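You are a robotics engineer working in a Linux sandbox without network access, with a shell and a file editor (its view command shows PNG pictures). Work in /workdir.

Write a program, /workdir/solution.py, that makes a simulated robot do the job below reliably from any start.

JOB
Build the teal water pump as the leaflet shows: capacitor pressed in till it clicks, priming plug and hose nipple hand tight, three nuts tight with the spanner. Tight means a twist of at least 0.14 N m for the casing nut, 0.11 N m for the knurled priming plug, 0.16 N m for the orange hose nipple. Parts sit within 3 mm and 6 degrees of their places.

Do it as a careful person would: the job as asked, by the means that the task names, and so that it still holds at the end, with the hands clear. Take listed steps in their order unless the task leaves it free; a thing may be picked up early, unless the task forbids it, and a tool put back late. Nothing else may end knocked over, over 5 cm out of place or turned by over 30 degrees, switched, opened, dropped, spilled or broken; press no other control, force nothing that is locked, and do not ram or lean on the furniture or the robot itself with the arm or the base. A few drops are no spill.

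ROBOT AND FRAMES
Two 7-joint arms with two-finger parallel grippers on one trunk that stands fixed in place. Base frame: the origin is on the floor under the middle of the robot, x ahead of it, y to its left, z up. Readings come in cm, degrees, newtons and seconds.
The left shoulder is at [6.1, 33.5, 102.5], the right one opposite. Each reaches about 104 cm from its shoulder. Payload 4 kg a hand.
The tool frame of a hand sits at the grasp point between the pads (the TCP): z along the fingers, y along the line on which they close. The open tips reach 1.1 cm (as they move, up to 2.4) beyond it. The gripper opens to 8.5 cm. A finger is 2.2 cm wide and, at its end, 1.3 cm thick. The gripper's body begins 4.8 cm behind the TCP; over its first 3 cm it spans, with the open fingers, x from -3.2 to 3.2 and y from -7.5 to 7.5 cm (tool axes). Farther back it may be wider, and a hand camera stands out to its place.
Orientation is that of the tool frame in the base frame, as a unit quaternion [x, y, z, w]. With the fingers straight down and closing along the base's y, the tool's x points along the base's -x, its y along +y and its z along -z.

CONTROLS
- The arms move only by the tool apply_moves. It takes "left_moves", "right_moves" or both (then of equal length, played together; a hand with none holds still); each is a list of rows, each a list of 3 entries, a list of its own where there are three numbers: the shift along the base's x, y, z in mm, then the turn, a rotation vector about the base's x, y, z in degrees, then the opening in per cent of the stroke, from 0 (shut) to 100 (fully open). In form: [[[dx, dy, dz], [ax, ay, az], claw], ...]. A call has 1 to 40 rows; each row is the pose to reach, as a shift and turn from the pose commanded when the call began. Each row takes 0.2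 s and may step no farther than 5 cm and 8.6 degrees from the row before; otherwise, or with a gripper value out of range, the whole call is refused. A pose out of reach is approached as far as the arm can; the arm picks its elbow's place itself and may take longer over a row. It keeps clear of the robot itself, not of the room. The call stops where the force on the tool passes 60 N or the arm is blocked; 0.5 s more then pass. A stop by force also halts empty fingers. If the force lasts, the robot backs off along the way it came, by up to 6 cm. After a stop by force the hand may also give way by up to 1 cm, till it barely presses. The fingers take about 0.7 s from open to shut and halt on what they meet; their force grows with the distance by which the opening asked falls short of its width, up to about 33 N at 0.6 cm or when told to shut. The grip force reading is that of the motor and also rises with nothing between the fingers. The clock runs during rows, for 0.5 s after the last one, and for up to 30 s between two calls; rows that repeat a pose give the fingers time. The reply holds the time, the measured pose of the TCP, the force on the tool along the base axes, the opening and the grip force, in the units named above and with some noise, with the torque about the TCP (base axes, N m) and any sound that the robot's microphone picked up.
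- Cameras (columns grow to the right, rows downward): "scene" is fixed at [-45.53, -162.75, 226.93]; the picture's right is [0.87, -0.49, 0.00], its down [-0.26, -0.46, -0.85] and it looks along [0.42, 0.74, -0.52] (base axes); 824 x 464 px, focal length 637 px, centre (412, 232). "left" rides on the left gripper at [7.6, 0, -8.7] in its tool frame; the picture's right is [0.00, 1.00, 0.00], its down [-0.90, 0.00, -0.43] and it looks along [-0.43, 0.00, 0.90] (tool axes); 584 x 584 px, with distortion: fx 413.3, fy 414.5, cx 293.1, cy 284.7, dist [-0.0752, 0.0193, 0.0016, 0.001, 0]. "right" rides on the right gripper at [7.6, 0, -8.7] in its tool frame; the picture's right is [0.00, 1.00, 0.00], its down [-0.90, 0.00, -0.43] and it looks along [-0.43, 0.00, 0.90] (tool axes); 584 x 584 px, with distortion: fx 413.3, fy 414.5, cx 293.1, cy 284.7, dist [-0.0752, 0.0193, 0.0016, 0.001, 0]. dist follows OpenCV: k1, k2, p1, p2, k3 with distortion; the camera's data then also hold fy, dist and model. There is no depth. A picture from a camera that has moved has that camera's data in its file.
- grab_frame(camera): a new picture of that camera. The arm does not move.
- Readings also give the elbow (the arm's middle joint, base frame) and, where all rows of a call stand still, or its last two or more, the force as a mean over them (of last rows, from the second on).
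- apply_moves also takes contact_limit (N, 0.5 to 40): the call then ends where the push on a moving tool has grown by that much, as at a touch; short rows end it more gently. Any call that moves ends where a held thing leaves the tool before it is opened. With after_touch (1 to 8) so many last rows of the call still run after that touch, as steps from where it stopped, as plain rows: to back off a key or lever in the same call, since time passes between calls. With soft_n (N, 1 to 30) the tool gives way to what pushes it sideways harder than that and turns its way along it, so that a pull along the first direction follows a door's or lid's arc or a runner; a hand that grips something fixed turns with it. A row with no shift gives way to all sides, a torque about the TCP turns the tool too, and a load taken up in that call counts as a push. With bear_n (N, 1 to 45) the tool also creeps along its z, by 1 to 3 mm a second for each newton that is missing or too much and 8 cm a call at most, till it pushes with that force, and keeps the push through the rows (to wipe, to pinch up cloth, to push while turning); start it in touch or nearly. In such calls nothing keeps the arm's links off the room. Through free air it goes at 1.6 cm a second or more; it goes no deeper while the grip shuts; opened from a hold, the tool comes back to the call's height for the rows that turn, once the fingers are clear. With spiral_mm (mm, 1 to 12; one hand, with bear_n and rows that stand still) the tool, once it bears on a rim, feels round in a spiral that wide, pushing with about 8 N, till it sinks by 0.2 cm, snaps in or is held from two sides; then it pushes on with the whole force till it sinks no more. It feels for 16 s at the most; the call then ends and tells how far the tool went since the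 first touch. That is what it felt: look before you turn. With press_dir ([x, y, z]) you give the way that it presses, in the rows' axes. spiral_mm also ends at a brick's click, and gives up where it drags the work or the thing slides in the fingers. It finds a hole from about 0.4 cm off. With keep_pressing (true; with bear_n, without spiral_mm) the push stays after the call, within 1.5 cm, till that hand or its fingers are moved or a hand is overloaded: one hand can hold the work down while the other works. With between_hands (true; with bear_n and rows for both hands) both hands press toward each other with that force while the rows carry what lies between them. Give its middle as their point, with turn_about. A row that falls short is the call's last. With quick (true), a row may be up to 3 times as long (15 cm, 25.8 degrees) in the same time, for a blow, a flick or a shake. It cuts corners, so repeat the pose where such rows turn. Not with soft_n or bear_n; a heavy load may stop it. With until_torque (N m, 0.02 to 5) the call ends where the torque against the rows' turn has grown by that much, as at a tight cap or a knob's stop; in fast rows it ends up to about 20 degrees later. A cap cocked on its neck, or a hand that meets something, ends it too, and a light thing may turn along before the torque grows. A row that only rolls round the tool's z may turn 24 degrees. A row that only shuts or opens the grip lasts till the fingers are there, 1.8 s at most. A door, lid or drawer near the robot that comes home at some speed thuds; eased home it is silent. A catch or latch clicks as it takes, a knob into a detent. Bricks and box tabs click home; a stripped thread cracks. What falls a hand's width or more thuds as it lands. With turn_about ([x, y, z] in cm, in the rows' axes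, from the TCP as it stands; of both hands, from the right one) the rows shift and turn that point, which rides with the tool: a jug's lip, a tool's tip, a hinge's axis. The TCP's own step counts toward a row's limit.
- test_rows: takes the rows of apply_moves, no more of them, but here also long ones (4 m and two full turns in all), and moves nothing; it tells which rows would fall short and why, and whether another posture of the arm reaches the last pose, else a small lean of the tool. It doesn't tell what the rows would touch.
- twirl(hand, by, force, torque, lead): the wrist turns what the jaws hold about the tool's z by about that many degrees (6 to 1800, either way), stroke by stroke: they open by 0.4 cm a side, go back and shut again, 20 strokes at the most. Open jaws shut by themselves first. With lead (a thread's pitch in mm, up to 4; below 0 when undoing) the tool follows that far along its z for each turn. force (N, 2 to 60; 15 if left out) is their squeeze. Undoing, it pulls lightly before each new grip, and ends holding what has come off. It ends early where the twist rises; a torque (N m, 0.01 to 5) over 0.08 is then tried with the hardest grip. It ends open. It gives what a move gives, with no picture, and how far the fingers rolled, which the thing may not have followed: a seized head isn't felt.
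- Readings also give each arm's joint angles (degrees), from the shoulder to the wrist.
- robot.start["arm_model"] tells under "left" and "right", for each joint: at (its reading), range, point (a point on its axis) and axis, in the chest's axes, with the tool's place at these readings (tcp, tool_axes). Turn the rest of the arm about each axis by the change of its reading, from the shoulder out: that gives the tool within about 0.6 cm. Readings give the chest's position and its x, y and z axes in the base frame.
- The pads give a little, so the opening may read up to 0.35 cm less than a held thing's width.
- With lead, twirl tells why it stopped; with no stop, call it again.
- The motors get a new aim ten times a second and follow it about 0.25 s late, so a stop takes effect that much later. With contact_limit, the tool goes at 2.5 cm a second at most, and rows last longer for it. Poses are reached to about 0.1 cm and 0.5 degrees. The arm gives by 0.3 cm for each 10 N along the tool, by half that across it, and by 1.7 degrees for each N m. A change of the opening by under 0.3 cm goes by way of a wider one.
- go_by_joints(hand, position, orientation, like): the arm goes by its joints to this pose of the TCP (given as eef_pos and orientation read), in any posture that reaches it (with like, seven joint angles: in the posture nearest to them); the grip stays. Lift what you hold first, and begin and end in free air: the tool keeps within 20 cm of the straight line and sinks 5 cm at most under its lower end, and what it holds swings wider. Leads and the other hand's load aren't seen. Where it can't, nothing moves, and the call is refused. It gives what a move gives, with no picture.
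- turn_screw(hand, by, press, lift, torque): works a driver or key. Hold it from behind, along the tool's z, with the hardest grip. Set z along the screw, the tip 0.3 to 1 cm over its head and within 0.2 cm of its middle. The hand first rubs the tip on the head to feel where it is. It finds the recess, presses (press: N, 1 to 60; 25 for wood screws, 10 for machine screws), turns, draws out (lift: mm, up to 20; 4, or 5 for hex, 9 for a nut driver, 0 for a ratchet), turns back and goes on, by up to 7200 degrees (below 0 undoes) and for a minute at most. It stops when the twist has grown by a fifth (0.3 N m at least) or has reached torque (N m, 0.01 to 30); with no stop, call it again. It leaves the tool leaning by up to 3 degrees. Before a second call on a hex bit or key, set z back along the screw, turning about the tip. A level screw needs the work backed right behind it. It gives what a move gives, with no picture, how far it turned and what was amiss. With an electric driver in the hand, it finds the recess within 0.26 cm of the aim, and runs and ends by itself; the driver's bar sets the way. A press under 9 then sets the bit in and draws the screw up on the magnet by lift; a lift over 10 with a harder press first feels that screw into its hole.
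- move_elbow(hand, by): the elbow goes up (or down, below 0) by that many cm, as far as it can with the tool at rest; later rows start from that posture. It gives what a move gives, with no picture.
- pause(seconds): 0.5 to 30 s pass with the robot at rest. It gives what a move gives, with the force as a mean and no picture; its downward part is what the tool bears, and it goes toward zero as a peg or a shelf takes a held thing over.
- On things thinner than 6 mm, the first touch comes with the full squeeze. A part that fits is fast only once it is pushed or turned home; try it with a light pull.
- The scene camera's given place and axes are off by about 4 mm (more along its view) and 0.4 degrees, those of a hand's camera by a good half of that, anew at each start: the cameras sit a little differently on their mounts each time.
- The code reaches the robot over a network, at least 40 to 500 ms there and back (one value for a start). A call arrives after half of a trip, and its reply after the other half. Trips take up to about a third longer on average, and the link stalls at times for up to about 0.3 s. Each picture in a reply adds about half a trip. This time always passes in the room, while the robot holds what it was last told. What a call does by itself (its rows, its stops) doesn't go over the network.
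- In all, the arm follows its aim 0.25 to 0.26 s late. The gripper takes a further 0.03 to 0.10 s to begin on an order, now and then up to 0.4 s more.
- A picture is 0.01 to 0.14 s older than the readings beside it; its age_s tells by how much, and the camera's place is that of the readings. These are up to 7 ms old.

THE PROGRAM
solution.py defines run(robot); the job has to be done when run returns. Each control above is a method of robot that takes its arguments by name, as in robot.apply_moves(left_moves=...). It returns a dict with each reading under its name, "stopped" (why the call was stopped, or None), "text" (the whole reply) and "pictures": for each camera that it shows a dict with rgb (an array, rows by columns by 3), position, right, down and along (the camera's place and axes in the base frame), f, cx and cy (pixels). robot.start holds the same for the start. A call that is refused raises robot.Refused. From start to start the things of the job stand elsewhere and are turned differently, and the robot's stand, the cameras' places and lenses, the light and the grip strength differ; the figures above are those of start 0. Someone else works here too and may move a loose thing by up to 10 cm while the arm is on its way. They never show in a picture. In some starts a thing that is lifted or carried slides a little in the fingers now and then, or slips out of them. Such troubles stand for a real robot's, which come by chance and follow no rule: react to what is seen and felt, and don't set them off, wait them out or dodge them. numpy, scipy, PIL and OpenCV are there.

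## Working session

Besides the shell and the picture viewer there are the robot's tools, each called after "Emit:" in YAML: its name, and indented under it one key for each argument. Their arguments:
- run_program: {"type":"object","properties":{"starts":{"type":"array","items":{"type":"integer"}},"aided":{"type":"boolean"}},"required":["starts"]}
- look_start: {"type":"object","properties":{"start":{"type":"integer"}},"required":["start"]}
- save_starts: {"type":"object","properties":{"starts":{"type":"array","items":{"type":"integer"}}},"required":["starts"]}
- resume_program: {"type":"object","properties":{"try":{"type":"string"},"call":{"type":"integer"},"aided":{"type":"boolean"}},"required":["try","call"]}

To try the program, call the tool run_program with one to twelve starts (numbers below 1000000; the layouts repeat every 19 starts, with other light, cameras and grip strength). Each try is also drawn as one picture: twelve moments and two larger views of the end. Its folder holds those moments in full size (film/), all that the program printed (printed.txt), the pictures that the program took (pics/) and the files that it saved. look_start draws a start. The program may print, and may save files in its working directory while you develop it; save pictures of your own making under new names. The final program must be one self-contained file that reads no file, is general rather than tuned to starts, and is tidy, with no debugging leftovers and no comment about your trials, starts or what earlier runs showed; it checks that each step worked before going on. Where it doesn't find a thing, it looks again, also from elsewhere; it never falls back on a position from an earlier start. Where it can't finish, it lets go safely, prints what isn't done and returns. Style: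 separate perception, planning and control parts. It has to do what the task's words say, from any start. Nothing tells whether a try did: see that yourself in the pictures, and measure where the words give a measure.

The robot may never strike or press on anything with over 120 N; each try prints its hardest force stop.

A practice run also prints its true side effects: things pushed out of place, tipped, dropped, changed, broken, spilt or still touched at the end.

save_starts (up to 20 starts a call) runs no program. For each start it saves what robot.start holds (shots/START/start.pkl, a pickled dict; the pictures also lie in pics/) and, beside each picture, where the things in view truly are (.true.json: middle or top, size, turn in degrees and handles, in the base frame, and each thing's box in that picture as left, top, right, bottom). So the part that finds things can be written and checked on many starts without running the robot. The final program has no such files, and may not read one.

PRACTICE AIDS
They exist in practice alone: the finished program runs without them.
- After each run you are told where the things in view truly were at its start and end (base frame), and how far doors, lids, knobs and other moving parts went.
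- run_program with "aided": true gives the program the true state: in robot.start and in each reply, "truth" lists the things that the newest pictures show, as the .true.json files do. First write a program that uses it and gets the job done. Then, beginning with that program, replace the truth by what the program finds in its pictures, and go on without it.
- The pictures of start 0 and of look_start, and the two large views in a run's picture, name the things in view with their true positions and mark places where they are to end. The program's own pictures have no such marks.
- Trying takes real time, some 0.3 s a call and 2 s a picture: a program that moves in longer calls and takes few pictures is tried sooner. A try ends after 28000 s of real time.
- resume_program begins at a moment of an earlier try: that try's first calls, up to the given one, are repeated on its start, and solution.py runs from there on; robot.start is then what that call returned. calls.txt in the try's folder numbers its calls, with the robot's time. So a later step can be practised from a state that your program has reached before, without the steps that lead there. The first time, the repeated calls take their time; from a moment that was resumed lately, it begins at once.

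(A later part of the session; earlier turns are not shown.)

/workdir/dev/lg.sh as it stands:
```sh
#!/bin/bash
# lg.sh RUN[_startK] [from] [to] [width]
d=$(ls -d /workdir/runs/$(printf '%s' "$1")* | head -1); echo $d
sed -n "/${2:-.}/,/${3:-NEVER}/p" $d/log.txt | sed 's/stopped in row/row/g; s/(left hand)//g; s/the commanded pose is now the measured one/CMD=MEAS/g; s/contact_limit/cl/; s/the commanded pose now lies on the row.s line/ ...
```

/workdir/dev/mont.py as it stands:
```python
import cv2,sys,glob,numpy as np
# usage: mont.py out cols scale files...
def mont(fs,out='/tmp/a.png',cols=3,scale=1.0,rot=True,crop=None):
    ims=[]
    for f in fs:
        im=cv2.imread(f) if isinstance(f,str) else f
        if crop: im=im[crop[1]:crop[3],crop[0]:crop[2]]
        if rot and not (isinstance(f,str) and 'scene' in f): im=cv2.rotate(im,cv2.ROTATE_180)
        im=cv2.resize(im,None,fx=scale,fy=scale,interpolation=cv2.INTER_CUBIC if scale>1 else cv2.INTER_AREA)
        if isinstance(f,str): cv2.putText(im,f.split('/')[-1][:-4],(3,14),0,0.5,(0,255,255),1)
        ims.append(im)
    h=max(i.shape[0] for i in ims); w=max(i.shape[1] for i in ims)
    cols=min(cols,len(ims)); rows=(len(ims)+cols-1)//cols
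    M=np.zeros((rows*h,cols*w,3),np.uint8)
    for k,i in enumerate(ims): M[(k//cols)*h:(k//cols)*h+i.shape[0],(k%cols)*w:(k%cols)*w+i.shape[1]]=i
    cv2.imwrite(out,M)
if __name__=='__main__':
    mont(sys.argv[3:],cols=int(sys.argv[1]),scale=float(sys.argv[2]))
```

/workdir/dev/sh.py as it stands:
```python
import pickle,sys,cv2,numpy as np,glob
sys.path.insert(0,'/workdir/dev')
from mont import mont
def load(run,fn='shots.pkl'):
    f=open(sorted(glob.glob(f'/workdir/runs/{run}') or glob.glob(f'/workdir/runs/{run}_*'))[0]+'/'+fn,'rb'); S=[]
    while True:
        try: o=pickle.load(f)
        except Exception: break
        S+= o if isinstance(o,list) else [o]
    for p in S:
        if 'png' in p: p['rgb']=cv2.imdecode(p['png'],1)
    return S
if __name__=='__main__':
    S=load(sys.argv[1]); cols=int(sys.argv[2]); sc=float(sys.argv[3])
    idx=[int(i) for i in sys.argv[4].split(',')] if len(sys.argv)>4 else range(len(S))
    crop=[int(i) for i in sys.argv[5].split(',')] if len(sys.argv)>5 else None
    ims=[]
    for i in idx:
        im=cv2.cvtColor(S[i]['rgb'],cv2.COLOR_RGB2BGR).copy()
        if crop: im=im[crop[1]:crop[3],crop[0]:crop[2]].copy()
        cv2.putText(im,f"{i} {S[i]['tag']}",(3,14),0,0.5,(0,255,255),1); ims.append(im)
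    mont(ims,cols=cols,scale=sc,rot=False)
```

Emit:
run_program:
  starts: [0,1,2,3,4,7]
  aided: true

```text
start 0: the program ran to its end; ended at 543 s after 325 calls; force stops 0; side effects: none; picture: runs/024_start0/film.png
truly, at the start (base frame, cm): teal pump housing middle [74.6, 29.9, 81.4], turned -90.0 degrees; pump rotor middle [80.2, 56.5, 82.3], turned -95.0 degrees; pump bearing middle [57.4, 43.0, 75.5], turned -96.0 degrees; end shield middle [74.0, 43.7, 75.3], turned -87.0 degrees; red gasket middle [58.3, 52.1, 76.1], turned -96.0 degrees; shaft seal middle [56.8, 37.0, 75.7], turned -96.0 degrees; brass impeller middle [56.1, 30.0, 75.7], turned -96.0 degrees; teal pump casing middle [80.5, 14.8, 77.1], turned -101.0 degrees; pump capacitor middle [68.5, 6.2, 78.7], turned -90.0 degrees; casing nut middle [60.9, 19.8, 75.5], turned -82.0 degrees; casing nut middle [61.5, 15.3, 75.5], turned -82.0 degrees; casing nut middle [62.1, 10.8, 75.5], turned -82.0 degrees; knurled priming plug middle [68.5, 19.9, 76.1], turned -90.0 degrees; orange hose nipple middle [68.5, 13.5, 77.2], turned -90.0 degrees; pump parts board middle [57.3, 42.2, 75.0], turned -96.0 degrees; spanner middle [55.3, 9.4, 75.8], turned -92.0 degrees
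truly, at the end (base frame, cm): teal pump housing middle [69.9, 38.1, 81.4], turned -150.0 degrees; pump rotor middle [70.6, 36.8, 83.7], turned -141.0 degrees; end shield middle [71.1, 36.0, 86.1], turned -150.0 degrees; brass impeller middle [70.6, 36.9, 89.5], turned -138.0 degrees; teal pump casing middle [70.4, 35.6, 89.7], turned -150.0 degrees; pump capacitor middle [66.8, 43.4, 81.3], turned -125.0 degrees; casing nut middle [60.9, 19.8, 75.5], turned -82.0 degrees; casing nut middle [61.5, 15.3, 75.5], turned -82.0 degrees; casing nut middle [62.1, 10.8, 75.5], turned -82.0 degrees; knurled priming plug middle [68.5, 19.9, 76.1], turned -90.0 degrees; orange hose nipple middle [68.5, 13.5, 77.2], turned -90.0 degrees; pump parts board middle [57.3, 42.2, 75.0], turned -96.0 degrees; rotor rest middle [80.1, 56.4, 75.3], turned -95.0 degrees; nut holder middle [61.5, 15.3, 74.7], turned -82.0 degrees; leaflet middle [98.8, 32.6, 87.2], turned -89.0 degrees; fittings holder middle [68.5, 12.7, 74.9], turned -90.0 degrees
fitting the casing: the pump is not to be found
fitting the casing: the pump is not to be found
real 661 calls 325 t 542.8 cpu 48

start 1: the program ran to its end; ended at 323 s after 148 calls; force stops 0; side effects: none; picture: runs/024_start1/film.png
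truly, at the start (base frame, cm): teal pump housing middle [76.6, 29.7, 81.4], turned -90.0 degrees; pump rotor middle [72.4, 55.5, 82.3], turned -82.0 degrees; pump bearing middle [56.2, 42.8, 75.5], turned -87.0 degrees; end shield middle [71.0, 43.2, 75.3], turned -92.0 degrees; red gasket middle [55.8, 52.0, 76.1], turned -87.0 degrees; shaft seal middle [56.5, 36.8, 75.7], turned -87.0 degrees; brass impeller middle [56.8, 29.8, 75.7], turned -87.0 degrees; teal pump casing middle [83.2, 14.4, 77.1], turned -94.0 degrees; pump capacitor middle [71.5, 3.0, 78.7], turned -89.0 degrees; casing nut middle [62.6, 19.6, 75.5], turned -93.0 degrees; casing nut middle [62.4, 15.1, 75.5], turned -93.0 degrees; casing nut middle [62.1, 10.6, 75.5], turned -93.0 degrees; knurled priming plug middle [71.2, 16.7, 76.1], turned -89.0 degrees; orange hose nipple middle [71.3, 10.3, 77.2], turned -89.0 degrees; pump parts board middle [56.2, 42.0, 75.0], turned -87.0 degrees; left rim clip middle [56.8, -63.0, 74.8], turned to 110.0 degrees (shut 0.0, open 110.0)
truly, at the end (base frame, cm): teal pump housing middle [72.2, 30.2, 81.4], turned -90.0 degrees; pump bearing middle [55.1, 41.2, 75.5], turned -86.0 degrees; end shield middle [71.0, 43.2, 75.3], turned -92.0 degrees; red gasket middle [55.8, 52.0, 76.1], turned -87.0 degrees; shaft seal middle [56.5, 36.8, 75.7], turned -87.0 degrees; brass impeller middle [56.9, 29.8, 75.7], turned -87.0 degrees; teal pump casing middle [83.2, 14.4, 77.1], turned -94.0 degrees; pump capacitor middle [66.0, 30.3, 81.3], turned -64.0 degrees; orange hose nipple middle [71.3, 10.3, 77.2], turned -89.0 degrees; pump parts board middle [56.3, 42.0, 75.0], turned -87.0 degrees; nut holder middle [62.4, 15.1, 74.7], turned -93.0 degrees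; spanner middle [53.1, 8.3, 75.8], turned -80.0 degrees; spanner rest middle [53.1, 8.3, 74.8], turned -80.0 degrees; fittings holder middle [71.3, 9.5, 74.9], turned -89.0 degrees; rotor rest middle [72.2, 55.4, 75.3], turned -82.0 degrees; black test lead middle [62.4, -29.2, 74.2]
truly, parts that move: left rim clip turns from 0 (shut) to 110 (open) degrees: 110 at the start, 110 to 110 on the way, 110 at the end
fitting the bearing: the fingers did not close on it
fitting the bearing: the fingers met something
fitting the bearing: the fingers met something
fitting the bearing: the fingers met something
Not done: fitting the bearing; fitting the end shield; fitting the gasket; fitting the shaft seal; fitting the impeller; fitting the casing; running down nut 1; running down nut 2; running down nut 3; tightening nut 1; tightening nut 2; tightening nut 3; tightening nut 1 again; tightening nut 2 again; tightening nut 3 again; putting the spanner back; screwing in the priming plug; screwing in the hose nipple
real 357 calls 148 t 322.3 cpu 33

start 2: the program ran to its end; ended at 433 s after 235 calls; force stops 0; side effects: none; picture: runs/024_start2/film.png
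truly, at the start (base frame, cm): teal pump housing middle [75.3, 30.2, 81.4], turned -87.0 degrees; pump rotor middle [84.1, 44.6, 82.3], turned -123.0 degrees; pump bearing middle [57.0, 45.9, 75.5], turned -89.0 degrees; end shield middle [70.7, 44.9, 75.3], turned -95.0 degrees; red gasket middle [56.9, 55.1, 76.1], turned -89.0 degrees; shaft seal middle [57.1, 39.9, 75.7], turned -89.0 degrees; brass impeller middle [57.2, 32.9, 75.7], turned -89.0 degrees; teal pump casing middle [80.8, 11.6, 77.1], turned -70.0 degrees; pump capacitor middle [67.7, 3.4, 78.7], turned -90.0 degrees; casing nut middle [61.5, 15.4, 75.5], turned -90.0 degrees; casing nut middle [61.5, 10.9, 75.5], turned -90.0 degrees; knurled priming plug middle [67.8, 17.1, 76.1], turned -90.0 degrees; orange hose nipple middle [67.8, 10.7, 77.2], turned -90.0 degrees; left rim clip middle [56.8, -63.0, 74.8], turned to 110.0 degrees (shut 0.0, open 110.0); pump parts board middle [57.0, 45.1, 75.0], turned -89.0 degrees; front guard middle [62.0, -72.0, 76.8], turned -90.0 degrees
truly, at the end (base frame, cm): teal pump housing middle [72.4, 30.1, 81.4], turned -90.0 degrees; pump rotor middle [73.8, 30.1, 83.7], turned -84.0 degrees; end shield middle [74.8, 30.1, 86.1], turned -89.0 degrees; shaft seal middle [57.1, 39.9, 75.7], turned -89.0 degrees; brass impeller middle [57.2, 32.9, 75.7], turned -89.0 degrees; teal pump casing middle [80.8, 11.6, 77.1], turned -70.0 degrees; pump capacitor middle [66.2, 30.1, 81.3], turned -60.0 degrees; knurled priming plug middle [67.8, 17.1, 76.1], turned -90.0 degrees; orange hose nipple middle [67.8, 10.7, 77.2], turned -90.0 degrees; spanner middle [54.6, 13.6, 75.8], turned -75.0 degrees; pump parts board middle [57.0, 45.1, 75.0], turned -89.0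 degrees; spanner rest middle [54.6, 13.6, 74.8], turned -75.0 degrees; nut holder middle [61.5, 10.9, 74.7], turned -90.0 degrees; fittings holder middle [67.8, 9.9, 74.9], turned -90.0 degrees; black test lead middle [62.4, -29.2, 74.2]; rotor rest middle [83.9, 44.5, 75.3], turned -123.0 degrees
truly, parts that move: left rim clip turns from 0 (shut) to 110 (open) degrees: 110 at the start, 110 to 110 on the way, 110 at the end
fitting the end shield: it slipped out of the fingers
fitting the end shield: the end shield is not to be found
fitting the end shield: the end shield is not to be found
fitting the end shield: the end shield is not to be found
Not done: fitting the end shield; fitting the gasket; fitting the shaft seal; fitting the impeller; fitting the casing; running down nut 1; running down nut 2; running down nut 3; tightening nut 1; tightening nut 2; tightening nut 3; tightening nut 1 again; tightening nut 2 again; tightening nut 3 again; putting the spanner back; screwing in the priming plug; screwing in the hose nipple
real 478 calls 235 t 432.7 cpu 53

start 3: the program ran to its end; ended at 580 s after 344 calls; force stops 0; side effects: none; picture: runs/024_start3/film.png
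truly, at the start (base frame, cm): teal pump housing middle [77.5, 31.2, 81.4], turned -91.0 degrees; pump rotor middle [73.8, 56.0, 82.3], turned -83.0 degrees; pump bearing middle [57.4, 41.5, 75.5], turned -93.0 degrees; end shield middle [71.8, 44.7, 75.3], turned -90.0 degrees; red gasket middle [57.9, 50.7, 76.1], turned -93.0 degrees; shaft seal middle [57.1, 35.5, 75.7], turned -93.0 degrees; brass impeller middle [56.7, 28.6, 75.7], turned -93.0 degrees; teal pump casing middle [81.0, 8.3, 77.1], turned -77.0 degrees; pump capacitor middle [69.0, 2.6, 78.7], turned -86.0 degrees; casing nut middle [60.8, 13.8, 75.5], turned -90.0 degrees; casing nut middle [60.8, 9.3, 75.5], turned -90.0 degrees; casing nut middle [60.8, 4.8, 75.5], turned -90.0 degrees; knurled priming plug middle [68.1, 16.2, 76.1], turned -86.0 degrees; orange hose nipple middle [68.5, 9.8, 77.2], turned -86.0 degrees; pump parts board middle [57.4, 40.7, 75.0], turned -93.0 degrees; spanner middle [52.4, 12.4, 75.8], turned -95.0 degrees
truly, at the end (base frame, cm): teal pump housing middle [70.0, 37.3, 81.4], turned -154.0 degrees; pump rotor middle [70.7, 36.0, 83.7], turned -156.0 degrees; end shield middle [71.1, 35.1, 86.1], turned -154.0 degrees; brass impeller middle [70.7, 36.0, 89.5], turned -155.0 degrees; teal pump casing middle [70.4, 34.7, 89.7], turned -154.0 degrees; pump capacitor middle [67.3, 42.8, 81.3], turned -125.0 degrees; casing nut middle [60.8, 13.8, 75.5], turned -90.0 degrees; casing nut middle [60.8, 9.3, 75.5], turned -90.0 degrees; knurled priming plug middle [68.1, 16.2, 76.1], turned -86.0 degrees; orange hose nipple middle [68.5, 9.8, 77.2], turned -86.0 degrees; pump parts board middle [57.4, 40.7, 75.0], turned -93.0 degrees; rotor rest middle [73.7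, 56.1, 75.3], turned -83.0 degrees; fittings holder middle [68.6, 9.0, 74.9], turned -86.0 degrees; nut holder middle [60.8, 9.3, 74.7], turned -90.0 degrees; spanner middle [52.4, 12.4, 75.8], turned -95.0 degrees; leaflet middle [101.5, 27.4, 87.2], turned -89.0 degrees
fitting the casing: the pump is not to be found
fitting the casing: the pump is not to be found
real 689 calls 344 t 579.9 cpu 48

start 4: the program ran to its end; ended at 608 s after 350 calls; force stops 0; side effects: none; picture: runs/024_start4/film.png
truly, at the start (base frame, cm): teal pump housing middle [81.0, 30.3, 81.4], turned -84.0 degrees; pump rotor middle [70.9, 56.6, 82.3], turned -71.0 degrees; pump bearing middle [58.6, 40.6, 75.5], turned -88.0 degrees; end shield middle [71.8, 44.7, 75.3], turned -90.0 degrees; red gasket middle [58.4, 49.8, 76.1], turned -88.0 degrees; shaft seal middle [58.8, 34.6, 75.7], turned -88.0 degrees; brass impeller middle [59.0, 27.6, 75.7], turned -88.0 degrees; teal pump casing middle [80.7, 7.4, 77.1], turned -77.0 degrees; pump capacitor middle [67.2, 7.0, 78.7], turned -93.0 degrees; casing nut middle [61.5, 17.2, 75.5], turned -90.0 degrees; knurled priming plug middle [67.8, 20.7, 76.1], turned -93.0 degrees; orange hose nipple middle [67.5, 14.3, 77.2], turned -93.0 degrees; pump parts board middle [58.6, 39.8, 75.0], turned -88.0 degrees; left rim clip middle [56.8, -63.0, 74.8], turned to 110.0 degrees (shut 0.0, open 110.0); rotor rest middle [70.9, 56.6, 75.3], turned -71.0 degrees; front guard middle [62.0, -72.0, 76.8], turned -90.0 degrees
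truly, at the end (base frame, cm): teal pump housing middle [70.1, 37.2, 81.4], turned -153.0 degrees; end shield middle [71.1, 35.1, 86.1], turned -153.0 degrees; brass impeller middle [70.7, 35.9, 89.5], turned -135.0 degrees; teal pump casing middle [80.7, 7.4, 77.1], turned -77.0 degrees; pump capacitor middle [67.3, 42.7, 81.3], turned -132.0 degrees; casing nut middle [61.5, 12.7, 75.5], turned -90.0 degrees; orange hose nipple middle [67.5, 14.3, 77.2], turned -93.0 degrees; pump parts board middle [58.6, 39.8, 75.0], turned -88.0 degrees; nut holder middle [61.5, 12.7, 74.7], turned -90.0 degrees; spanner middle [55.4, 8.9, 75.8], turned -95.0 degrees; spanner rest middle [55.4, 8.9, 74.8], turned -95.0 degrees; fittings holder middle [67.5, 13.5, 74.9], turned -93.0 degrees; rotor rest middle [70.8, 56.5, 75.3], turned -71.0 degrees; black test lead middle [62.4, -29.2, 74.2]; red test lead middle [62.4, -21.2, 74.2]
truly, parts that move: left rim clip turns from 0 (shut) to 110 (open) degrees: 110 at the start, 110 to 110 on the way, 110 at the end
fitting the casing: the pump is not to be found
fitting the casing: the pump is not to be found
fitting the casing: the pump is not to be found
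fitting the casing: the pump is not to be found
Not done: fitting the casing; running down nut 1; running down nut 2; running down nut 3; tightening nut 1; tightening nut 2; tightening nut 3; tightening nut 1 again; tightening nut 2 again; tightening nut 3 again; putting the spanner back; screwing in the priming plug; screwing in the hose nipple
real 750 calls 350 t 607.8 cpu 51

start 7: the program ran to its end; ended at 1105 s after 691 calls; force stops 0; side effects: none; picture: runs/024_start7/film.png
truly, at the start (base frame, cm): teal pump housing middle [75.1, 30.7, 81.4], turned -94.0 degrees; pump rotor middle [84.8, 55.2, 82.3], turned -70.0 degrees; pump bearing middle [56.3, 43.4, 75.5], turned -88.0 degrees; end shield middle [70.5, 45.4, 75.3], turned -87.0 degrees; red gasket middle [56.0, 52.6, 76.1], turned -88.0 degrees; shaft seal middle [56.4, 37.4, 75.7], turned -88.0 degrees; brass impeller middle [56.6, 30.4, 75.7], turned -88.0 degrees; teal pump casing middle [81.2, 14.6, 77.1], turned -107.0 degrees; pump capacitor middle [69.4, 5.3, 78.7], turned -81.0 degrees; casing nut middle [60.7, 17.1, 75.5], turned -86.0 degrees; casing nut middle [61.1, 12.6, 75.5], turned -86.0 degrees; casing nut middle [61.4, 8.1, 75.5], turned -86.0 degrees; knurled priming plug middle [67.2, 18.8, 76.1], turned -81.0 degrees; orange hose nipple middle [68.3, 12.5, 77.2], turned -81.0 degrees; spanner middle [54.1, 11.3, 75.8], turned -81.0 degrees; spanner rest middle [54.1, 11.3, 74.8], turned -81.0 degrees
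truly, at the end (base frame, cm): teal pump housing middle [72.2, 30.2, 81.4], turned -90.0 degrees; brass impeller middle [56.6, 30.4, 75.7], turned -88.0 degrees; teal pump casing middle [81.2, 14.6, 77.1], turned -107.0 degrees; pump capacitor middle [66.1, 30.2, 81.3], turned -56.0 degrees; casing nut middle [60.7, 17.1, 75.5], turned -86.0 degrees; casing nut middle [61.1, 12.6, 75.5], turned -86.0 degrees; casing nut middle [61.4, 8.1, 75.5], turned -86.0 degrees; knurled priming plug middle [67.2, 18.8, 76.1], turned -81.0 degrees; orange hose nipple middle [68.3, 12.5, 77.2], turned -81.0 degrees; pump parts board middle [56.3, 42.6, 75.0], turned -88.0 degrees; spanner middle [54.1, 11.3, 75.8], turned -81.0 degrees; spanner rest middle [54.1, 11.3, 74.8], turned -81.0 degrees; nut holder middle [61.1, 12.6, 74.7], turned -86.0 degrees; fittings holder middle [68.4, 11.7, 74.9], turned -81.0 degrees; black test lead middle [62.4, -29.2, 74.2]; red test lead middle [62.4, -21.2, 74.2]
fitting the bearing: the fingers did not close on it
fitting the impeller: it doesn't stay where it is seen
fitting the impeller: it doesn't stay where it is seen
fitting the impeller: it doesn't stay where it is seen
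fitting the impeller: it doesn't stay where it is seen
Not done: fitting the impeller; fitting the casing; running down nut 1; running down nut 2; running down nut 3; tightening nut 1; tightening nut 2; tightening nut 3; tightening nut 1 again; tightening nut 2 again; tightening nut 3 again; putting the spanner back; screwing in the priming plug; screwing in the hose nipple
real 1084 calls 691 t 1104.5 cpu 98
```

```bash
cd /workdir; dev/lg.sh 024_start0 "STEP 1 " "STEP 4" 230
```

```text
/workdir/runs/024_start0
STEP 1 fitting the capacitor call 26 t51.4 real 96 cpu 29
#27 apply [1] [0.4,-0.3,7.5] r0.3 c100  t79.8 -> [62.03,31.95,93.07] y0.5 l54.9 F[-0.1,0.1,-0.8] T[0.05,0.01,0.0] w8.54 g0.0 e31 
#28 go_by   t83.4 -> [64.52,29.77,93.13] y0.4 l27.9 F[0.4,0.0,0.3] T[0.01,-0.01,-0.02] w8.54 g0.1 e30 
#29 apply [3] [0.0,0.0,-64.7] r0.0 c100  t84.6 -> [64.48,29.67,86.55] y0.4 l27.9 F[-0.6,0.1,-0.2] T[0.0,-0.02,-0.03] w8.54 g0.1 e30 
#30 apply [2] [0.0,0.0,0.0] r0.0 c64  t86.0 -> [64.49,29.66,86.56] y0.3 l27.9 F[0.5,-0.1,-0.7] T[0.01,-0.01,-0.02] w5.5 g0.0 e30 
#32 picture 8 
    sight_pump refine (76.10,29.89,74.02) y0.5 l0.0 d[0.03 0.03 0.  ] dy0.0 s0.64
#33 apply [15] [33.1,0.5,-61.8] r0.0 c64 {'cl': 10} t90.8 -> [67.91,29.87,80.51] y0.4 l27.9 F[-0.7,-0.9,-0.6] T[0.02,0.04,0.02] w5.5 g0.1 e30 
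#34 apply [2] [0.0,0.0,0.0] r0.0 c0  t92.2 -> [67.91,29.86,80.5] y0.4 l27.9 F[0.7,0.2,0.5] T[-0.05,0.06,-0.22] w3.69 g33.2 e30 
#35 apply [8] [-26.0,4.7,0.0] r0.5 c0  t94.4 -> [65.42,30.2,80.49] y0.1 l28.4 F[2.5,-0.4,-0.4] T[0.19,-0.04,0.18] w3.69 g33.3 e31 
#36 apply [2] [0.0,0.0,0.0] r0.0 c64  t95.7 -> [65.2,30.29,80.53] y-0.1 l27.9 F[0.5,0.0,-1.0] T[0.0,-0.01,0.01] w5.47 g0.0 e31 
#37 apply [3] [-32.9,0.0,61.8] r0.0 c64  t96.9 -> [61.86,30.23,86.71] y-0.1 l27.9 F[-0.3,1.1,-0.3] T[0.04,0.01,0.01] w5.47 g0.0 e31 
#38 apply [3] [-0.9,-0.7,64.7] r0.3 c64  t98.1 -> [61.67,30.29,93.13] y0.1 l27.8 F[-0.2,0.6,-0.7] T[0.01,0.03,-0.02] w5.47 g0.0 e31 
#39 go_by   t100.0 -> [70.36,30.32,99.93] y-0.0 l25.5 F[-0.2,-0.6,0.2] T[0.03,-0.01,0.0] w5.47 g0.1 e30 
#41 picture 9 T housing [72.1,30.2,81.4] y-90.0 t0
    find_pump detect housing (73.62,30.16,74.02) y0.1 l0.0 s0.61 | (73.72,41.23,74.02) y-14.5 l0.0 s0.12
    find_pump refine (73.62,30.16,74.02) y0.1 l0.0 d[-0. -0.  0.] dy-0.0 s0.61
    fetch choose_grasp (np.float64(-25.0), np.int64(25))
#42 go_by   t103.6 -> [68.01,6.28,93.13] y-25.0 l24.9 F[-0.2,-1.6,0.7] T[0.07,0.0,0.04] w5.47 g0.0 e21 
#43 apply [2] [0.0,0.0,-53.9] r0.0 c64  t104.5 -> [67.91,6.36,87.8] y-25.0 l25.0 F[0.8,-0.5,0.3] T[0.0,0.02,0.0] w5.47 g0.1 e20 
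#44 apply [2] [0.0,0.0,0.0] r0.0 c54  t105.7 -> [67.9,6.37,87.76] y-25.0 l25.0 F[-0.1,0.3,0.5] T[-0.01,0.0,0.01] w4.57 g0.0 e20 
#46 picture 10 
    spot detect capacitor (68.52,6.16,75.82) y0.0 l0.0 s0.87
#47 apply [1] [0.2,-0.4,-27.0] r0.0 c54  t107.8 -> [67.83,6.38,85.04] y-25.0 l25.0 F[-0.5,0.2,-0.4] T[0.01,0.01,-0.01] w4.57 g0.1 e20 
#48 apply [7] [0.0,0.0,-32.0] r0.0 c54 {'cl': 10} t109.8 -> [68.06,6.42,81.83] y-25.0 l25.0 F[-0.1,-0.5,-0.4] T[-0.02,0.01,-0.01] w4.57 g0.0 e20 
#49 apply [4] [0.0,0.0,-3.0] r0.0 c54  t111.2 -> [67.99,6.35,81.51] y-25.0 l25.0 F[0.8,0.0,0.0] T[-0.03,0.05,0.02] w4.57 g0.1 e20 
#50 apply [2] [0.0,0.0,0.0] r0.0 c0  t112.5 -> [68.0,6.35,81.54] y-25.0 l25.0 F[0.5,-0.1,0.1] T[0.0,-0.02,-0.03] w2.99 g32.4 e20 
#51 apply [3] [0.0,0.0,30.0] r0.0 c0  t113.7 -> [67.98,6.38,84.55] y-25.0 l25.0 F[0.0,-0.2,-0.6] T[0.0,0.03,0.01] w2.99 g32.7 e20 
#52 apply [4] [-0.6,-0.0,117.1] r0.0 c0  t115.2 -> [68.13,6.52,96.33] y-25.0 l25.1 F[0.2,-0.5,0.2] T[0.03,0.04,0.02] w2.99 g32.7 e21 
#53 go_by   t117.3 -> [58.9,30.14,97.07] y0.3 l25.0 F[-0.4,-0.2,-1.2] T[-0.04,-0.01,0.02] w2.99 g33.0 e31 
#55 picture 11 T capacitor [59.4,30.1,94.2] y-65.0 t0
    sight_pump refine (73.62,30.18,74.02) y0.0 l0.0 d[0.01 0.02 0.  ] dy-0.1 s0.67
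    check_hold in_hand capacitor (59.50,30.00,91.24) y-0.1 l0.6 change p[ 0.02 -0.14 -0.07] r[-0.4 -0.3 -0.2] s0.78
#56 apply [3] [65.2,1.5,-14.2] r0.5 c0  t119.9 -> [65.38,30.24,95.67] y-0.1 l24.6 F[0.7,0.5,-0.5] T[-0.01,0.01,-0.03] w2.99 g32.8 e30 
#58 picture 12 T capacitor [65.8,30.2,92.8] y-65.0 t1
    check_hold in_hand capacitor (65.83,30.14,89.88) y-0.5 l0.8 change p[-0.06 -0.05 -0.02] r[-0.8  0.6 -0.4] s0.80
#59 apply [6] [-0.0,-0.3,-82.4] r1.1 c0  t123.0 -> [65.3,30.2,87.43] y0.0 l25.5 F[-0.6,-0.8,0.0] T[-0.01,0.06,-0.02] w2.99 g32.9 e29 
#60 apply [4] [0.0,0.0,-7.5] r0.0 c0  t124.3 -> [65.39,30.2,86.63] y0.0 l25.3 F[-1.3,-0.2,-0.8] T[0.02,0.06,-0.03] w2.99 g32.4 e29 
#61 apply [4] [0.4,-0.0,0.0] r0.0 c0  t125.7 -> [65.48,30.15,86.63] y0.0 l25.5 F[-0.5,-1.3,0.3] T[-0.02,0.01,-0.01] w2.99 g32.8 e29 
    foot_height 6.80
    foot_height 6.80
#62 apply [10] [-0.0,-0.0,-18.0] r0.0 c0 {'cl': 6} t128.3 -> [65.46,30.12,84.85] y0.1 l25.3 F[-0.5,-0.5,0.3] T[-0.06,0.01,0.01] w2.99 g32.8 e29 
    foot_height 5.02
#63 apply [17] [-0.0,-0.0,-13.2] r0.0 c0 {'cl': 6} t131.1 -> [65.46,30.18,84.16] y0.4 l25.3 F[1.3,-0.2,-1.1] T[-0.34,0.02,0.06] w2.99 g32.2 e30 heard: snap | row 12 : the force on the tool changed by as much as was asked; CMD=LINE
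    foot_height 4.33
#64 apply [2] [0.0,0.0,0.0] r0.0 c43  t132.3 -> [65.53,30.19,84.21] y0.0 l25.1 F[0.0,0.2,-0.3] T[0.02,0.02,0.02] w3.69 g0.1 e29 
#65 apply [3] [0.0,0.0,40.0] r0.0 c43  t133.5 -> [65.55,30.08,88.26] y0.0 l25.1 F[-0.4,-0.8,-1.1] T[0.02,0.02,-0.02] w3.69 g0.1 e29 
#66 apply [2] [0.6,-1.1,49.6] r0.3 c43  t134.4 -> [65.58,30.04,93.12] y0.1 l25.1 F[0.6,0.8,0.2] T[0.0,-0.04,0.01] w3.69 g0.0 e29 
#67 go_by   t135.7 -> [70.49,30.2,94.84] y0.0 l25.2 F[0.6,0.0,-0.4] T[0.02,-0.02,0.03] w3.69 g0.0 e30 
#68 apply [2] [0.0,0.0,0.0] r0.0 c100  t137.1 -> [70.53,30.15,94.89] y0.1 l25.7 F[0.1,0.2,-0.7] T[0.0,0.0,0.0] w8.48 g0.0 e30 
#70 picture 13 T capacitor [66.0,30.2,81.3] y-64.0 t0
    confirm refine (66.15,30.15,78.44) y0.0 l1.3 d[ 0.16 -0.03  0.13] dy0.0 s0.89
    sight_pump refine (73.61,30.18,74.02) y-0.0 l0.0 d[-0.02  0.    0.  ] dy-0.0 s0.53
STEP 2 fitting the rotor call 70 t138.1 real 169 cpu 31
    fetch choose_grasp (np.float64(5.0), np.int64(28))
#71 go_by   t141.6 -> [79.81,56.57,95.15] y5.0 l27.7 F[-1.2,0.5,0.6] T[-0.04,0.0,0.01] w8.48 g0.1 e36 
#72 apply [2] [0.0,0.0,0.0] r0.0 c38  t143.1 -> [79.83,56.54,95.21] y4.8 l28.0 F[0.1,0.0,-0.2] T[0.0,-0.01,-0.01] w3.17 g0.1 e36 
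#74 picture 14 T leaflet [98.8,32.6,87.2] y-89.0 t0
    spot detect rotor (80.19,56.45,75.62) y-15.7 l0.0 s0.65
#75 apply [1] [-0.6,-0.6,-27.0] r0.0 c38  t146.0 -> [79.99,56.39,92.58] y4.8 l28.1 F[-1.1,0.0,-1.1] T[0.0,0.0,0.01] w3.17 g0.2 e36 
#76 apply [9] [0.0,0.0,-45.0] r0.0 c38 {'cl': 10} t148.3 -> [79.81,56.4,88.02] y4.8 l28.0 F[0.2,-0.4,-0.3] T[-0.02,0.0,-0.04] w3.17 g0.0 e36 
#77 apply [4] [0.0,0.0,-3.0] r0.0 c38  t150.5 -> [79.83,56.43,87.67] y4.8 l28.0 F[-0.4,-0.2,0.6] T[-0.02,0.01,-0.01] w3.17 g0.0 e36 
#78 apply [2] [0.0,0.0,0.0] r0.0 c0  t151.8 -> [79.82,56.42,87.65] y4.8 l28.1 F[0.1,0.3,0.1] T[-0.01,0.04,0.03] w1.16 g32.8 e36 
#79 apply [3] [0.0,0.0,30.0] r0.0 c0  t153.0 -> [79.82,56.42,90.77] y4.9 l28.0 F[-0.5,-0.3,-5.9] T[0.0,0.03,0.0] w1.16 g32.7 e36 
#80 apply [4] [0.3,0.0,118.5] r0.1 c0  t155.1 -> [79.78,56.38,102.65] y4.9 l28.0 F[-0.6,-0.6,-6.3] T[0.03,0.06,-0.02] w1.16 g33.0 e37 
#81 go_by   t159.6 -> [66.53,27.57,103.33] y20.7 l28.1 F[0.6,0.3,-6.4] T[-0.02,0.05,0.0] w1.16 g32.7 e28 
#83 picture 15 T rotor [66.9,27.6,98.0] y-79.0 t0
    sight_pump refine (73.58,30.17,74.02) y0.1 l0.0 d[-0.03 -0.01  0.  ] dy0.1 s0.54
    check_hold in_hand rotor (67.01,27.70,90.55) y2.9 l1.5 change p[ 0.16  0.1  -0.74] r[ 0.6 -1.4  2.9] s0.43
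#84 apply [3] [68.7,25.6,-7.5] r3.2 c0  t162.4 -> [73.35,30.05,102.47] y17.8 l26.6 F[0.5,0.7,-6.1] T[-0.02,0.0,-0.01] w1.16 g32.5 e28 
#86 picture 16 T rotor [73.6,30.1,97.1] y-82.0 t1
    check_hold in_hand rotor (73.50,30.20,89.67) y-1.6 l0.3 change p[-0.02  0.08 -0.04] r[ 0.1  0.1 -1.8] s0.38
#87 apply [4] [-0.1,-0.6,-49.6] r1.8 c0  t165.3 -> [73.45,30.0,97.62] y19.5 l26.7 F[-0.2,-0.1,-5.7] T[-0.02,0.04,0.0] w1.16 g32.8 e28 
#88 apply [4] [0.0,0.0,-7.5] r0.0 c0  t166.7 -> [73.45,30.01,96.84] y19.6 l26.6 F[0.3,-0.1,-7.0] T[-0.01,0.02,0.02] w1.16 g32.6 e28 
#89 apply [4] [-0.4,0.1,0.3] r0.0 c0  t168.1 -> [73.45,30.01,96.84] y19.6 l26.7 F[-0.5,0.3,-6.4] T[0.02,0.0,0.02] w1.16 g32.6 e28 
#90 apply [4] [-0.4,0.1,0.3] r0.0 c0  t169.4 -> [73.36,29.99,96.91] y19.6 l26.6 F[0.3,-0.7,-7.6] T[-0.02,0.04,-0.02] w1.16 g32.9 e28 
    foot_height 10.07
    foot_height 10.07
#91 apply [32] [-0.0,-0.0,-63.7] r0.0 c0 {'cl': 6} t176.4 -> [73.3,30.0,90.52] y19.5 l26.6 F[-0.2,1.8,-7.4] T[0.13,-0.03,0.02] w1.16 g33.2 e27 
    foot_height 3.68
#92 apply [16] [-0.0,-0.0,-12.8] r0.0 c0 {'cl': 6} t180.2 -> [73.32,30.01,89.26] y19.6 l26.4 F[0.2,1.2,-5.6] T[0.07,0.05,0.01] w1.16 g33.5 e27 
    foot_height 2.41
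#93 apply [2] [0.0,0.0,0.0] r0.0 c22  t182.1 -> [73.27,30.04,89.29] y19.6 l26.6 F[0.3,0.6,-0.9] T[-0.03,0.01,0.0] w1.82 g0.0 e27 
#94 apply [3] [0.0,0.0,40.0] r0.0 c22  t183.3 -> [73.22,30.11,93.4] y19.6 l26.6 F[0.2,1.1,0.0] T[-0.01,-0.02,-0.01] w1.82 g0.0 e28 
#95 apply [1] [-0.7,0.6,12.0] r0.1 c22  t184.1 -> [73.17,30.1,94.58] y19.6 l26.6 F[-0.3,-0.2,-0.8] T[0.02,-0.01,-0.02] w1.82 g0.1 e28 
#96 go_by   t186.6 -> [70.44,30.16,96.29] y0.2 l25.4 F[0.3,0.4,0.1] T[0.03,-0.01,0.02] w1.82 g0.1 e30 
#97 apply [2] [0.0,0.0,0.0] r0.0 c100  t188.1 -> [70.44,30.16,96.29] y0.2 l25.4 F[0.2,-0.4,-0.6] T[-0.03,0.02,-0.01] w8.52 g0.0 e30 
#99 picture 17 T rotor [73.6,30.2,83.7] y-80.0 t0
    confirm refine (73.58,30.25,77.10) y22.4 l0.6 d[-0.    0.08  0.08] dy-0.7 s0.67
    sight_pump refine (73.59,30.21,74.02) y-0.0 l0.0 d[0.01 0.03 0.  ] dy-0.1 s0.49
STEP 3 fitting the bearing call 99 t189.2 real 222 cpu 32
    fetch choose_grasp (np.float64(0.0), np.float64(0.0))
#100 go_by   t191.7 -> [57.41,42.96,94.52] y-0.1 l0.1 F[0.3,0.1,-0.1] T[0.01,0.01,-0.01] w8.52 g0.1 e33 
#101 apply [5] [0.0,0.0,-126.5] r0.0 c100  t193.5 -> [57.44,43.11,81.76] y-0.1 l0.2 F[0.6,0.2,0.4] T[0.03,0.0,-0.03] w8.52 g0.1 e34 
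#102 apply [2] [0.0,0.0,0.0] r0.0 c56  t194.8 -> [57.44,43.1,81.77] y-0.1 l0.2 F[0.5,-0.1,-0.9] T[-0.02,0.06,0.0] w4.85 g0.0 e34 
#104 picture 18 T rest [80.1,56.4,75.3] y-95.0 t0
    spot detect bearing (57.43,42.96,75.02) y0.0 l0.0 s0.66
#105 apply [1] [0.1,0.2,-27.0] r0.0 c56  t196.8 -> [57.36,43.03,79.23] y-0.1 l0.2 F[-0.2,-0.6,-0.2] T[-0.01,0.0,0.0] w4.85 g0.0 e35 
#106 apply [3] [0.0,0.0,-13.5] r0.0 c56 {'cl': 10} t198.0 -> [57.43,42.93,77.91] y-0.1 l0.2 F[-0.3,-0.9,0.1] T[0.02,0.0,-0.02] w4.85 g0.0 e34 
#107 apply [4] [0.0,0.0,-3.0] r0.0 c56  t199.4 -> [57.4,42.93,77.57] y-0.1 l0.2 F[0.2,-0.4,0.5] T[-0.04,0.0,0.01] w4.85 g0.1 e34 
#108 apply [2] [0.0,0.0,0.0] r0.0 c0  t200.7 -> [57.41,42.92,77.59] y-0.1 l0.2 F[0.0,-0.1,0.2] T[0.02,0.04,0.04] w3.16 g33.0 e34 
#109 apply [3] [0.0,0.0,30.0] r0.0 c0  t201.9 -> [57.38,42.98,80.6] y-0.1 l0.1 F[0.0,-0.7,-1.0] T[0.0,0.02,0.01] w3.16 g32.7 e34 
#110 apply [5] [-0.5,0.2,140.0] r0.2 c0  t203.5 -> [57.42,43.0,94.53] y-0.1 l0.1 F[-0.5,-0.1,-0.2] T[0.01,0.03,-0.01] w3.16 g32.7 e33 
#111 go_by   t205.3 -> [66.99,30.17,95.28] y-0.1 l14.8 F[-1.1,-0.2,-0.3] T[0.02,-0.01,0.01] w3.16 g33.5 e30 
#113 picture 19 T bearing [67.5,30.2,93.3] y-96.0 t15
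    sight_pump refine (73.62,30.19,74.02) y0.0 l0.0 d[ 0.03 -0.01  0.  ] dy0.1 s0.49
    check_hold in_hand bearing (67.61,30.19,92.79) y-0.0 l15.8 change p[-0.06 -0.05  0.  ] r[-0.2 -0.8  0. ] s0.51
#114 apply [3] [67.3,0.1,-15.0] r15.8 c0  t208.3 -> [73.76,30.28,93.85] y-0.2 l0.8 F[0.4,-0.2,0.9] T[-0.02,0.04,-0.01] w3.16 g32.7 e31 
#116 picture 20 T bearing [73.7,30.3,91.7] y-96.0 t1
    check_hold in_hand bearing (73.64,30.29,91.18) y-0.1 l0.3 change p[ 0.    0.01 -0.01] r[-0.1 -0.3  0. ] s0.51
#117 apply [1] [0.1,-0.1,2.1] r0.3 c0  t210.5 -> [73.68,30.19,93.99] y-0.2 l0.9 F[0.2,-0.2,0.1] T[-0.01,0.02,-0.05] w3.16 g32.9 e31 
#118 apply [4] [0.0,0.0,-7.5] r0.0 c0  t211.8 -> [73.68,30.2,93.23] y-0.2 l0.9 F[-0.2,0.6,-0.7] T[0.0,0.0,0.0] w3.16 g32.8 e31 
    foot_height 16.64
    foot_height 16.64
#119 apply [24] [-0.0,-0.0,-47.4] r0.0 c0 {'cl': 6} t217.2 -> [73.7,30.19,88.42] y-0.2 l0.9 F[0.1,0.0,-0.8] T[-0.04,0.03,-0.02] w3.16 g32.4 e30 
    foot_height 11.83
#120 apply [16] [-0.0,-0.0,-12.3] r0.0 c0 {'cl': 6} t221.3 -> [73.74,30.21,87.79] y-0.2 l1.3 F[-0.3,-0.9,0.3] T[-0.03,0.01,0.0] w3.16 g32.6 e30 row 16 : the force on the tool changed by as much as was asked; CMD=LINE,as far along 
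    foot_height 11.20
#121 apply [2] [0.0,0.0,0.0] r0.0 c45  t222.5 -> [73.74,30.21,87.79] y-0.2 l1.2 F[-0.3,0.6,0.0] T[-0.02,-0.03,0.02] w3.89 g0.2 e30 
#122 apply [3] [0.0,0.0,40.0] r0.0 c45  t223.7 -> [73.69,30.24,91.68] y-0.2 l1.2 F[0.3,-0.1,-0.8] T[-0.01,0.01,-0.01] w3.89 g0.1 e31 
#123 apply [1] [-0.2,0.6,27.3] r0.2 c45  t224.4 -> [73.73,30.19,94.3] y-0.2 l1.2 F[0.6,0.1,-0.9] T[0.01,0.03,-0.01] w3.89 g0.0 e31 
#124 go_by   t228.1 -> [70.45,30.16,96.25] y-0.1 l25.5 F[0.3,0.6,-0.3] T[0.04,-0.03,-0.01] w3.89 g0.1 e30 
#125 apply [2] [0.0,0.0,0.0] r0.0 c100  t229.5 -> [70.46,30.16,96.26] y-0.1 l25.5 F[-0.3,0.7,0.1] T[0.0,0.01,0.0] w8.51 g0.0 e30 
#127 picture 21 T bearing [73.6,30.2,85.7] y-96.0 t0
    confirm refine (73.64,30.22,84.90) y0.0 l0.3 d[ 0.02  0.03 -0.32] dy-0.0 s0.59
    sight_pump refine (73.62,30.21,74.02) y0.0 l0.0 d[0.   0.02 0.  ] dy0.0 s0.48
STEP 4 fitting the end shield call 127 t230.5 real 267 cpu 34
```

```bash
cd /workdir; dev/lg.sh 024_start1 "STEP 3 " NEVER 260
```

```text
/workdir/runs/024_start1
STEP 3 fitting the bearing call 99 t239.6 real 273 cpu 31
    fetch choose_grasp (np.float64(0.0), np.float64(0.0))
#100 go_by   t243.4 -> [56.34,42.78,94.6] y-0.1 l0.2 F[0.1,-0.1,-0.3] T[0.02,0.02,0.01] w8.47 g0.1 e33 
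#101 apply [5] [0.0,0.0,-126.5] r0.0 c100  t245.6 -> [56.43,42.85,81.86] y-0.1 l0.2 F[0.6,-0.3,1.0] T[0.04,-0.02,-0.02] w8.47 g0.1 e33 
#102 apply [2] [0.0,0.0,0.0] r0.0 c56  t247.4 -> [56.43,42.81,81.85] y-0.1 l0.2 F[-0.1,0.4,-1.1] T[0.04,-0.04,0.01] w4.79 g0.0 e33 
#104 picture 18 
    spot detect bearing (56.29,42.79,75.03) y0.0 l0.0 s0.70
#105 apply [1] [-0.3,0.1,-27.0] r0.0 c56  t251.0 -> [56.33,42.81,79.15] y-0.1 l0.2 F[0.6,-0.4,0.5] T[0.0,-0.02,0.01] w4.79 g0.1 e34 
#106 apply [3] [0.0,0.0,-13.5] r0.0 c56 {'cl': 10} t252.6 -> [56.31,42.74,78.08] y-0.2 l0.2 F[-1.8,-1.3,4.2] T[-0.17,0.09,-0.05] w4.79 g0.9 e34 
#107 apply [4] [0.0,0.0,-3.0] r0.0 c56  t254.4 -> [56.32,42.77,78.06] y-0.2 l0.5 F[-2.2,-0.1,9.3] T[-0.31,0.12,-0.08] w4.83 g1.5 e34 
#108 apply [4] [-0.2,0.1,-3.1] r0.5 c56  t256.2 -> [56.32,42.79,78.05] y0.1 l0.5 F[-4.3,-0.9,14.2] T[-0.46,0.22,-0.11] w4.87 g2.3 e34 
#109 apply [4] [-0.2,-0.0,-3.1] r0.5 c56  t258.0 -> [56.34,42.77,78.05] y-0.2 l0.4 F[-4.6,-2.0,20.1] T[-0.64,0.28,-0.06] w4.92 g4.1 e34 
#110 apply [4] [-0.3,0.1,-3.1] r0.5 c56  t259.8 -> [56.34,42.61,78.02] y0.0 l0.4 F[-4.7,-2.5,22.1] T[-0.71,0.29,-0.11] w5.0 g5.1 e34 
#111 apply [2] [0.0,0.0,0.0] r0.0 c0  t261.9 -> [56.79,42.72,78.37] y0.4 l1.5 F[2.0,-3.2,27.5] T[-0.23,0.23,0.0] w0.0 g25.3 e34 
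#112 apply [2] [0.0,0.0,0.0] r0.0 c56  t264.3 -> [56.85,42.74,78.33] y0.4 l1.5 F[0.0,0.3,0.3] T[0.0,-0.01,-0.03] w4.74 g0.1 e34 
PRINT fitting the bearing: the fingers did not close on it
#113 apply [3] [0.0,0.0,40.0] r0.0 c56  t266.7 -> [56.22,42.76,80.55] y0.5 l1.2 F[-0.3,0.6,0.2] T[-0.02,0.02,0.04] w4.74 g0.0 e33 
    fetch choose_grasp (np.float64(0.0), np.float64(0.0))
#114 apply [5] [0.0,0.0,139.8] r0.0 c56  t268.7 -> [56.23,42.87,94.65] y0.5 l1.1 F[-0.2,0.0,-0.3] T[-0.01,0.04,0.0] w4.74 g0.0 e33 
#115 go_by   t270.0 -> [56.3,42.84,94.47] y-0.1 l0.3 F[-0.1,0.2,0.3] T[0.01,-0.04,0.0] w4.74 g0.0 e33 
#116 apply [5] [0.0,0.0,-126.5] r0.0 c56  t272.0 -> [56.3,42.86,81.91] y0.0 l0.3 F[0.5,-0.3,0.8] T[-0.06,0.0,0.02] w4.74 g0.0 e34 
#117 apply [2] [0.0,0.0,0.0] r0.0 c56  t273.4 -> [56.29,42.83,81.96] y-0.1 l0.2 F[0.1,-0.7,0.1] T[0.0,-0.01,0.02] w4.74 g0.0 e34 
#119 picture 19 T bearing [55.1,41.2,75.5] y-86.0 t0; impeller [56.9,29.9,75.7] y-87.0 t0; board [56.3,42.0,75.0] y-87.0 t0
    spot detect bearing 
    find_in detect bearing (54.61,40.92,74.03) y0.0 l0.0 s0.45 | (47.59,42.87,74.03) y0.0 l0.0 s0.12
    find_in detect bearing (55.20,41.12,75.03) y0.0 l0.0 s0.75 | (45.91,42.84,75.03) y0.0 l0.0 s0.12
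    fetch choose_grasp (np.float64(0.0), np.float64(0.0))
#120 apply [5] [-0.0,0.4,126.5] r0.3 c56  t278.3 -> [56.37,42.8,94.61] y-0.1 l0.1 F[0.5,-0.5,-0.1] T[-0.02,0.03,-0.02] w4.74 g0.3 e34 
#121 go_by   t279.9 -> [55.18,41.1,94.48] y-0.1 l0.2 F[0.0,0.8,1.4] T[0.05,-0.01,0.0] w4.74 g0.0 e34 
#122 apply [5] [0.0,0.0,-126.5] r0.0 c56  t281.9 -> [55.26,41.18,81.93] y-0.1 l0.3 F[0.5,0.0,-0.4] T[-0.02,0.0,0.0] w4.74 g0.0 e35 
#123 apply [2] [0.0,0.0,0.0] r0.0 c56  t283.4 -> [55.27,41.13,82.01] y-0.1 l0.2 F[0.3,-0.8,1.1] T[0.01,-0.01,-0.01] w4.74 g0.0 e35 
#125 picture 20 
    spot detect bearing (55.21,41.13,75.03) y0.0 l0.0 s0.70
#126 apply [1] [0.1,0.0,-27.0] r0.0 c56  t287.0 -> [55.24,41.22,79.21] y-0.1 l0.1 F[0.2,0.2,-1.0] T[-0.03,-0.02,0.02] w4.74 g0.0 e35 
#127 apply [3] [0.0,0.0,-13.5] r0.0 c56 {'cl': 10} t288.9 -> [55.2,41.11,78.49] y-0.2 l0.3 F[-0.1,0.0,0.1] T[-0.02,0.02,-0.01] w4.74 g0.2 e36 row 3 : the force on the tool changed by as much as was asked; CMD=LINE,as far along as the tool got
PRINT fitting the bearing: the fingers met something
#128 apply [3] [0.0,0.0,40.0] r0.0 c56  t290.6 -> [55.19,41.12,82.49] y-0.2 l0.3 F[-0.1,0.1,0.2] T[0.02,0.01,0.0] w4.74 g0.0 e35 
    fetch choose_grasp (np.float64(0.0), np.float64(0.0))
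#129 apply [5] [-0.2,-0.1,120.4] r0.3 c56  t292.6 -> [55.17,41.07,94.59] y-0.1 l0.3 F[0.3,-0.6,-0.5] T[0.01,0.0,0.02] w4.74 g0.0 e35 
#130 go_by   t293.8 -> [55.25,41.14,94.49] y-0.1 l0.2 F[-0.7,-0.7,-0.5] T[0.02,-0.01,-0.01] w4.74 g0.0 e35 
#131 apply [5] [0.0,0.0,-126.5] r0.0 c56  t295.9 -> [55.27,41.13,81.95] y-0.1 l0.2 F[0.0,0.5,-0.7] T[0.0,0.01,0.01] w4.74 g0.0 e36 
#132 apply [2] [0.0,0.0,0.0] r0.0 c56  t297.3 -> [55.18,41.16,81.9] y-0.1 l0.2 F[-0.1,-0.1,0.1] T[0.01,0.01,0.01] w4.74 g0.0 e36 
#134 picture 21 
    spot detect bearing (55.20,41.11,75.03) y0.0 l0.0 s0.72
#135 apply [1] [-0.0,-0.2,-27.0] r0.0 c56  t300.9 -> [55.17,41.13,79.2] y-0.2 l0.2 F[-1.0,0.3,-0.5] T[0.0,0.04,-0.01] w4.74 g0.1 e36 
#136 apply [3] [0.0,0.0,-13.5] r0.0 c56 {'cl': 10} t302.8 -> [55.19,41.24,78.47] y-0.2 l0.5 F[-0.9,0.9,0.9] T[-0.01,0.0,-0.01] w4.74 g0.1 e36 row 3 : the force on the tool changed by as much as was asked; CMD=LINE,as far along as the tool got
PRINT fitting the bearing: the fingers met something
#137 apply [3] [0.0,0.0,40.0] r0.0 c56  t304.4 -> [55.16,41.13,82.45] y-0.2 l0.2 F[0.5,0.5,0.4] T[0.0,-0.01,0.02] w4.74 g0.0 e36 
    fetch choose_grasp (np.float64(0.0), np.float64(0.0))
#138 apply [5] [-0.4,0.2,120.6] r0.3 c56  t306.6 -> [55.13,41.17,94.54] y-0.2 l0.1 F[0.0,0.0,-1.0] T[0.0,-0.01,-0.01] w4.74 g0.0 e35 
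#139 go_by   t307.8 -> [55.23,41.08,94.48] y-0.2 l0.1 F[0.0,0.1,-0.5] T[0.07,0.0,0.04] w4.74 g0.1 e35 
#140 apply [5] [0.0,0.0,-126.5] r0.0 c56  t309.8 -> [55.22,41.14,81.85] y-0.2 l0.1 F[0.5,0.0,-0.2] T[0.01,0.03,0.02] w4.74 g0.2 e36 
#141 apply [2] [0.0,0.0,0.0] r0.0 c56  t311.2 -> [55.2,41.17,81.85] y-0.2 l0.1 F[0.3,-0.2,-0.2] T[-0.02,0.02,0.02] w4.74 g0.1 e36 
#143 picture 22 T impeller [56.9,29.8,75.7] y-87.0 t0
    spot detect bearing (55.22,41.10,75.03) y0.0 l0.0 s0.70
#144 apply [1] [0.2,-0.1,-27.0] r0.0 c56  t314.9 -> [55.17,41.14,79.16] y-0.2 l0.1 F[-0.1,0.0,-0.4] T[0.01,-0.01,-0.02] w4.74 g0.1 e36 
#145 apply [3] [0.0,0.0,-13.5] r0.0 c56 {'cl': 10} t316.7 -> [55.16,41.18,78.47] y-0.2 l0.1 F[-0.4,0.3,1.6] T[-0.04,0.0,-0.01] w4.74 g0.1 e36 row 3 : the force on the tool changed by as much as was asked; CMD=LINE,as far along as the tool got
PRINT fitting the bearing: the fingers met something
#146 apply [3] [0.0,0.0,40.0] r0.0 c56  t318.3 -> [55.23,41.05,82.51] y-0.2 l0.1 F[0.6,0.4,0.2] T[0.03,0.04,0.02] w4.74 g0.1 e36 
PRINT Not done: fitting the bearing; fitting the end shield; fitting the gasket; fitting the shaft seal; fitting the impeller; fitting the casing; running down nut 1; running down nut 2; running down nut 3; tightening nut 1; tightening nut 2; tightening nut 3;
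#147 apply [5] [0.1,-0.5,120.6] r0.3 c56  t320.4 -> [55.23,41.03,94.64] y-0.2 l0.1 F[-0.5,0.1,0.6] T[0.0,-0.01,0.01] w4.74 g0.0 e35 
#148 go_by   t322.3 -> [51.97,29.89,102.07] y-0.2 l0.1 F[-0.3,-1.3,1.6] T[0.02,-0.01,0.02] w4.74 g0.1 e31 
PRINT real 357 calls 148 t 322.3 cpu 33
```

```bash
cd /workdir; python3 dev/sh.py 024_start1 2 1.3 18,19,20,22
```

```text
(no output)
```

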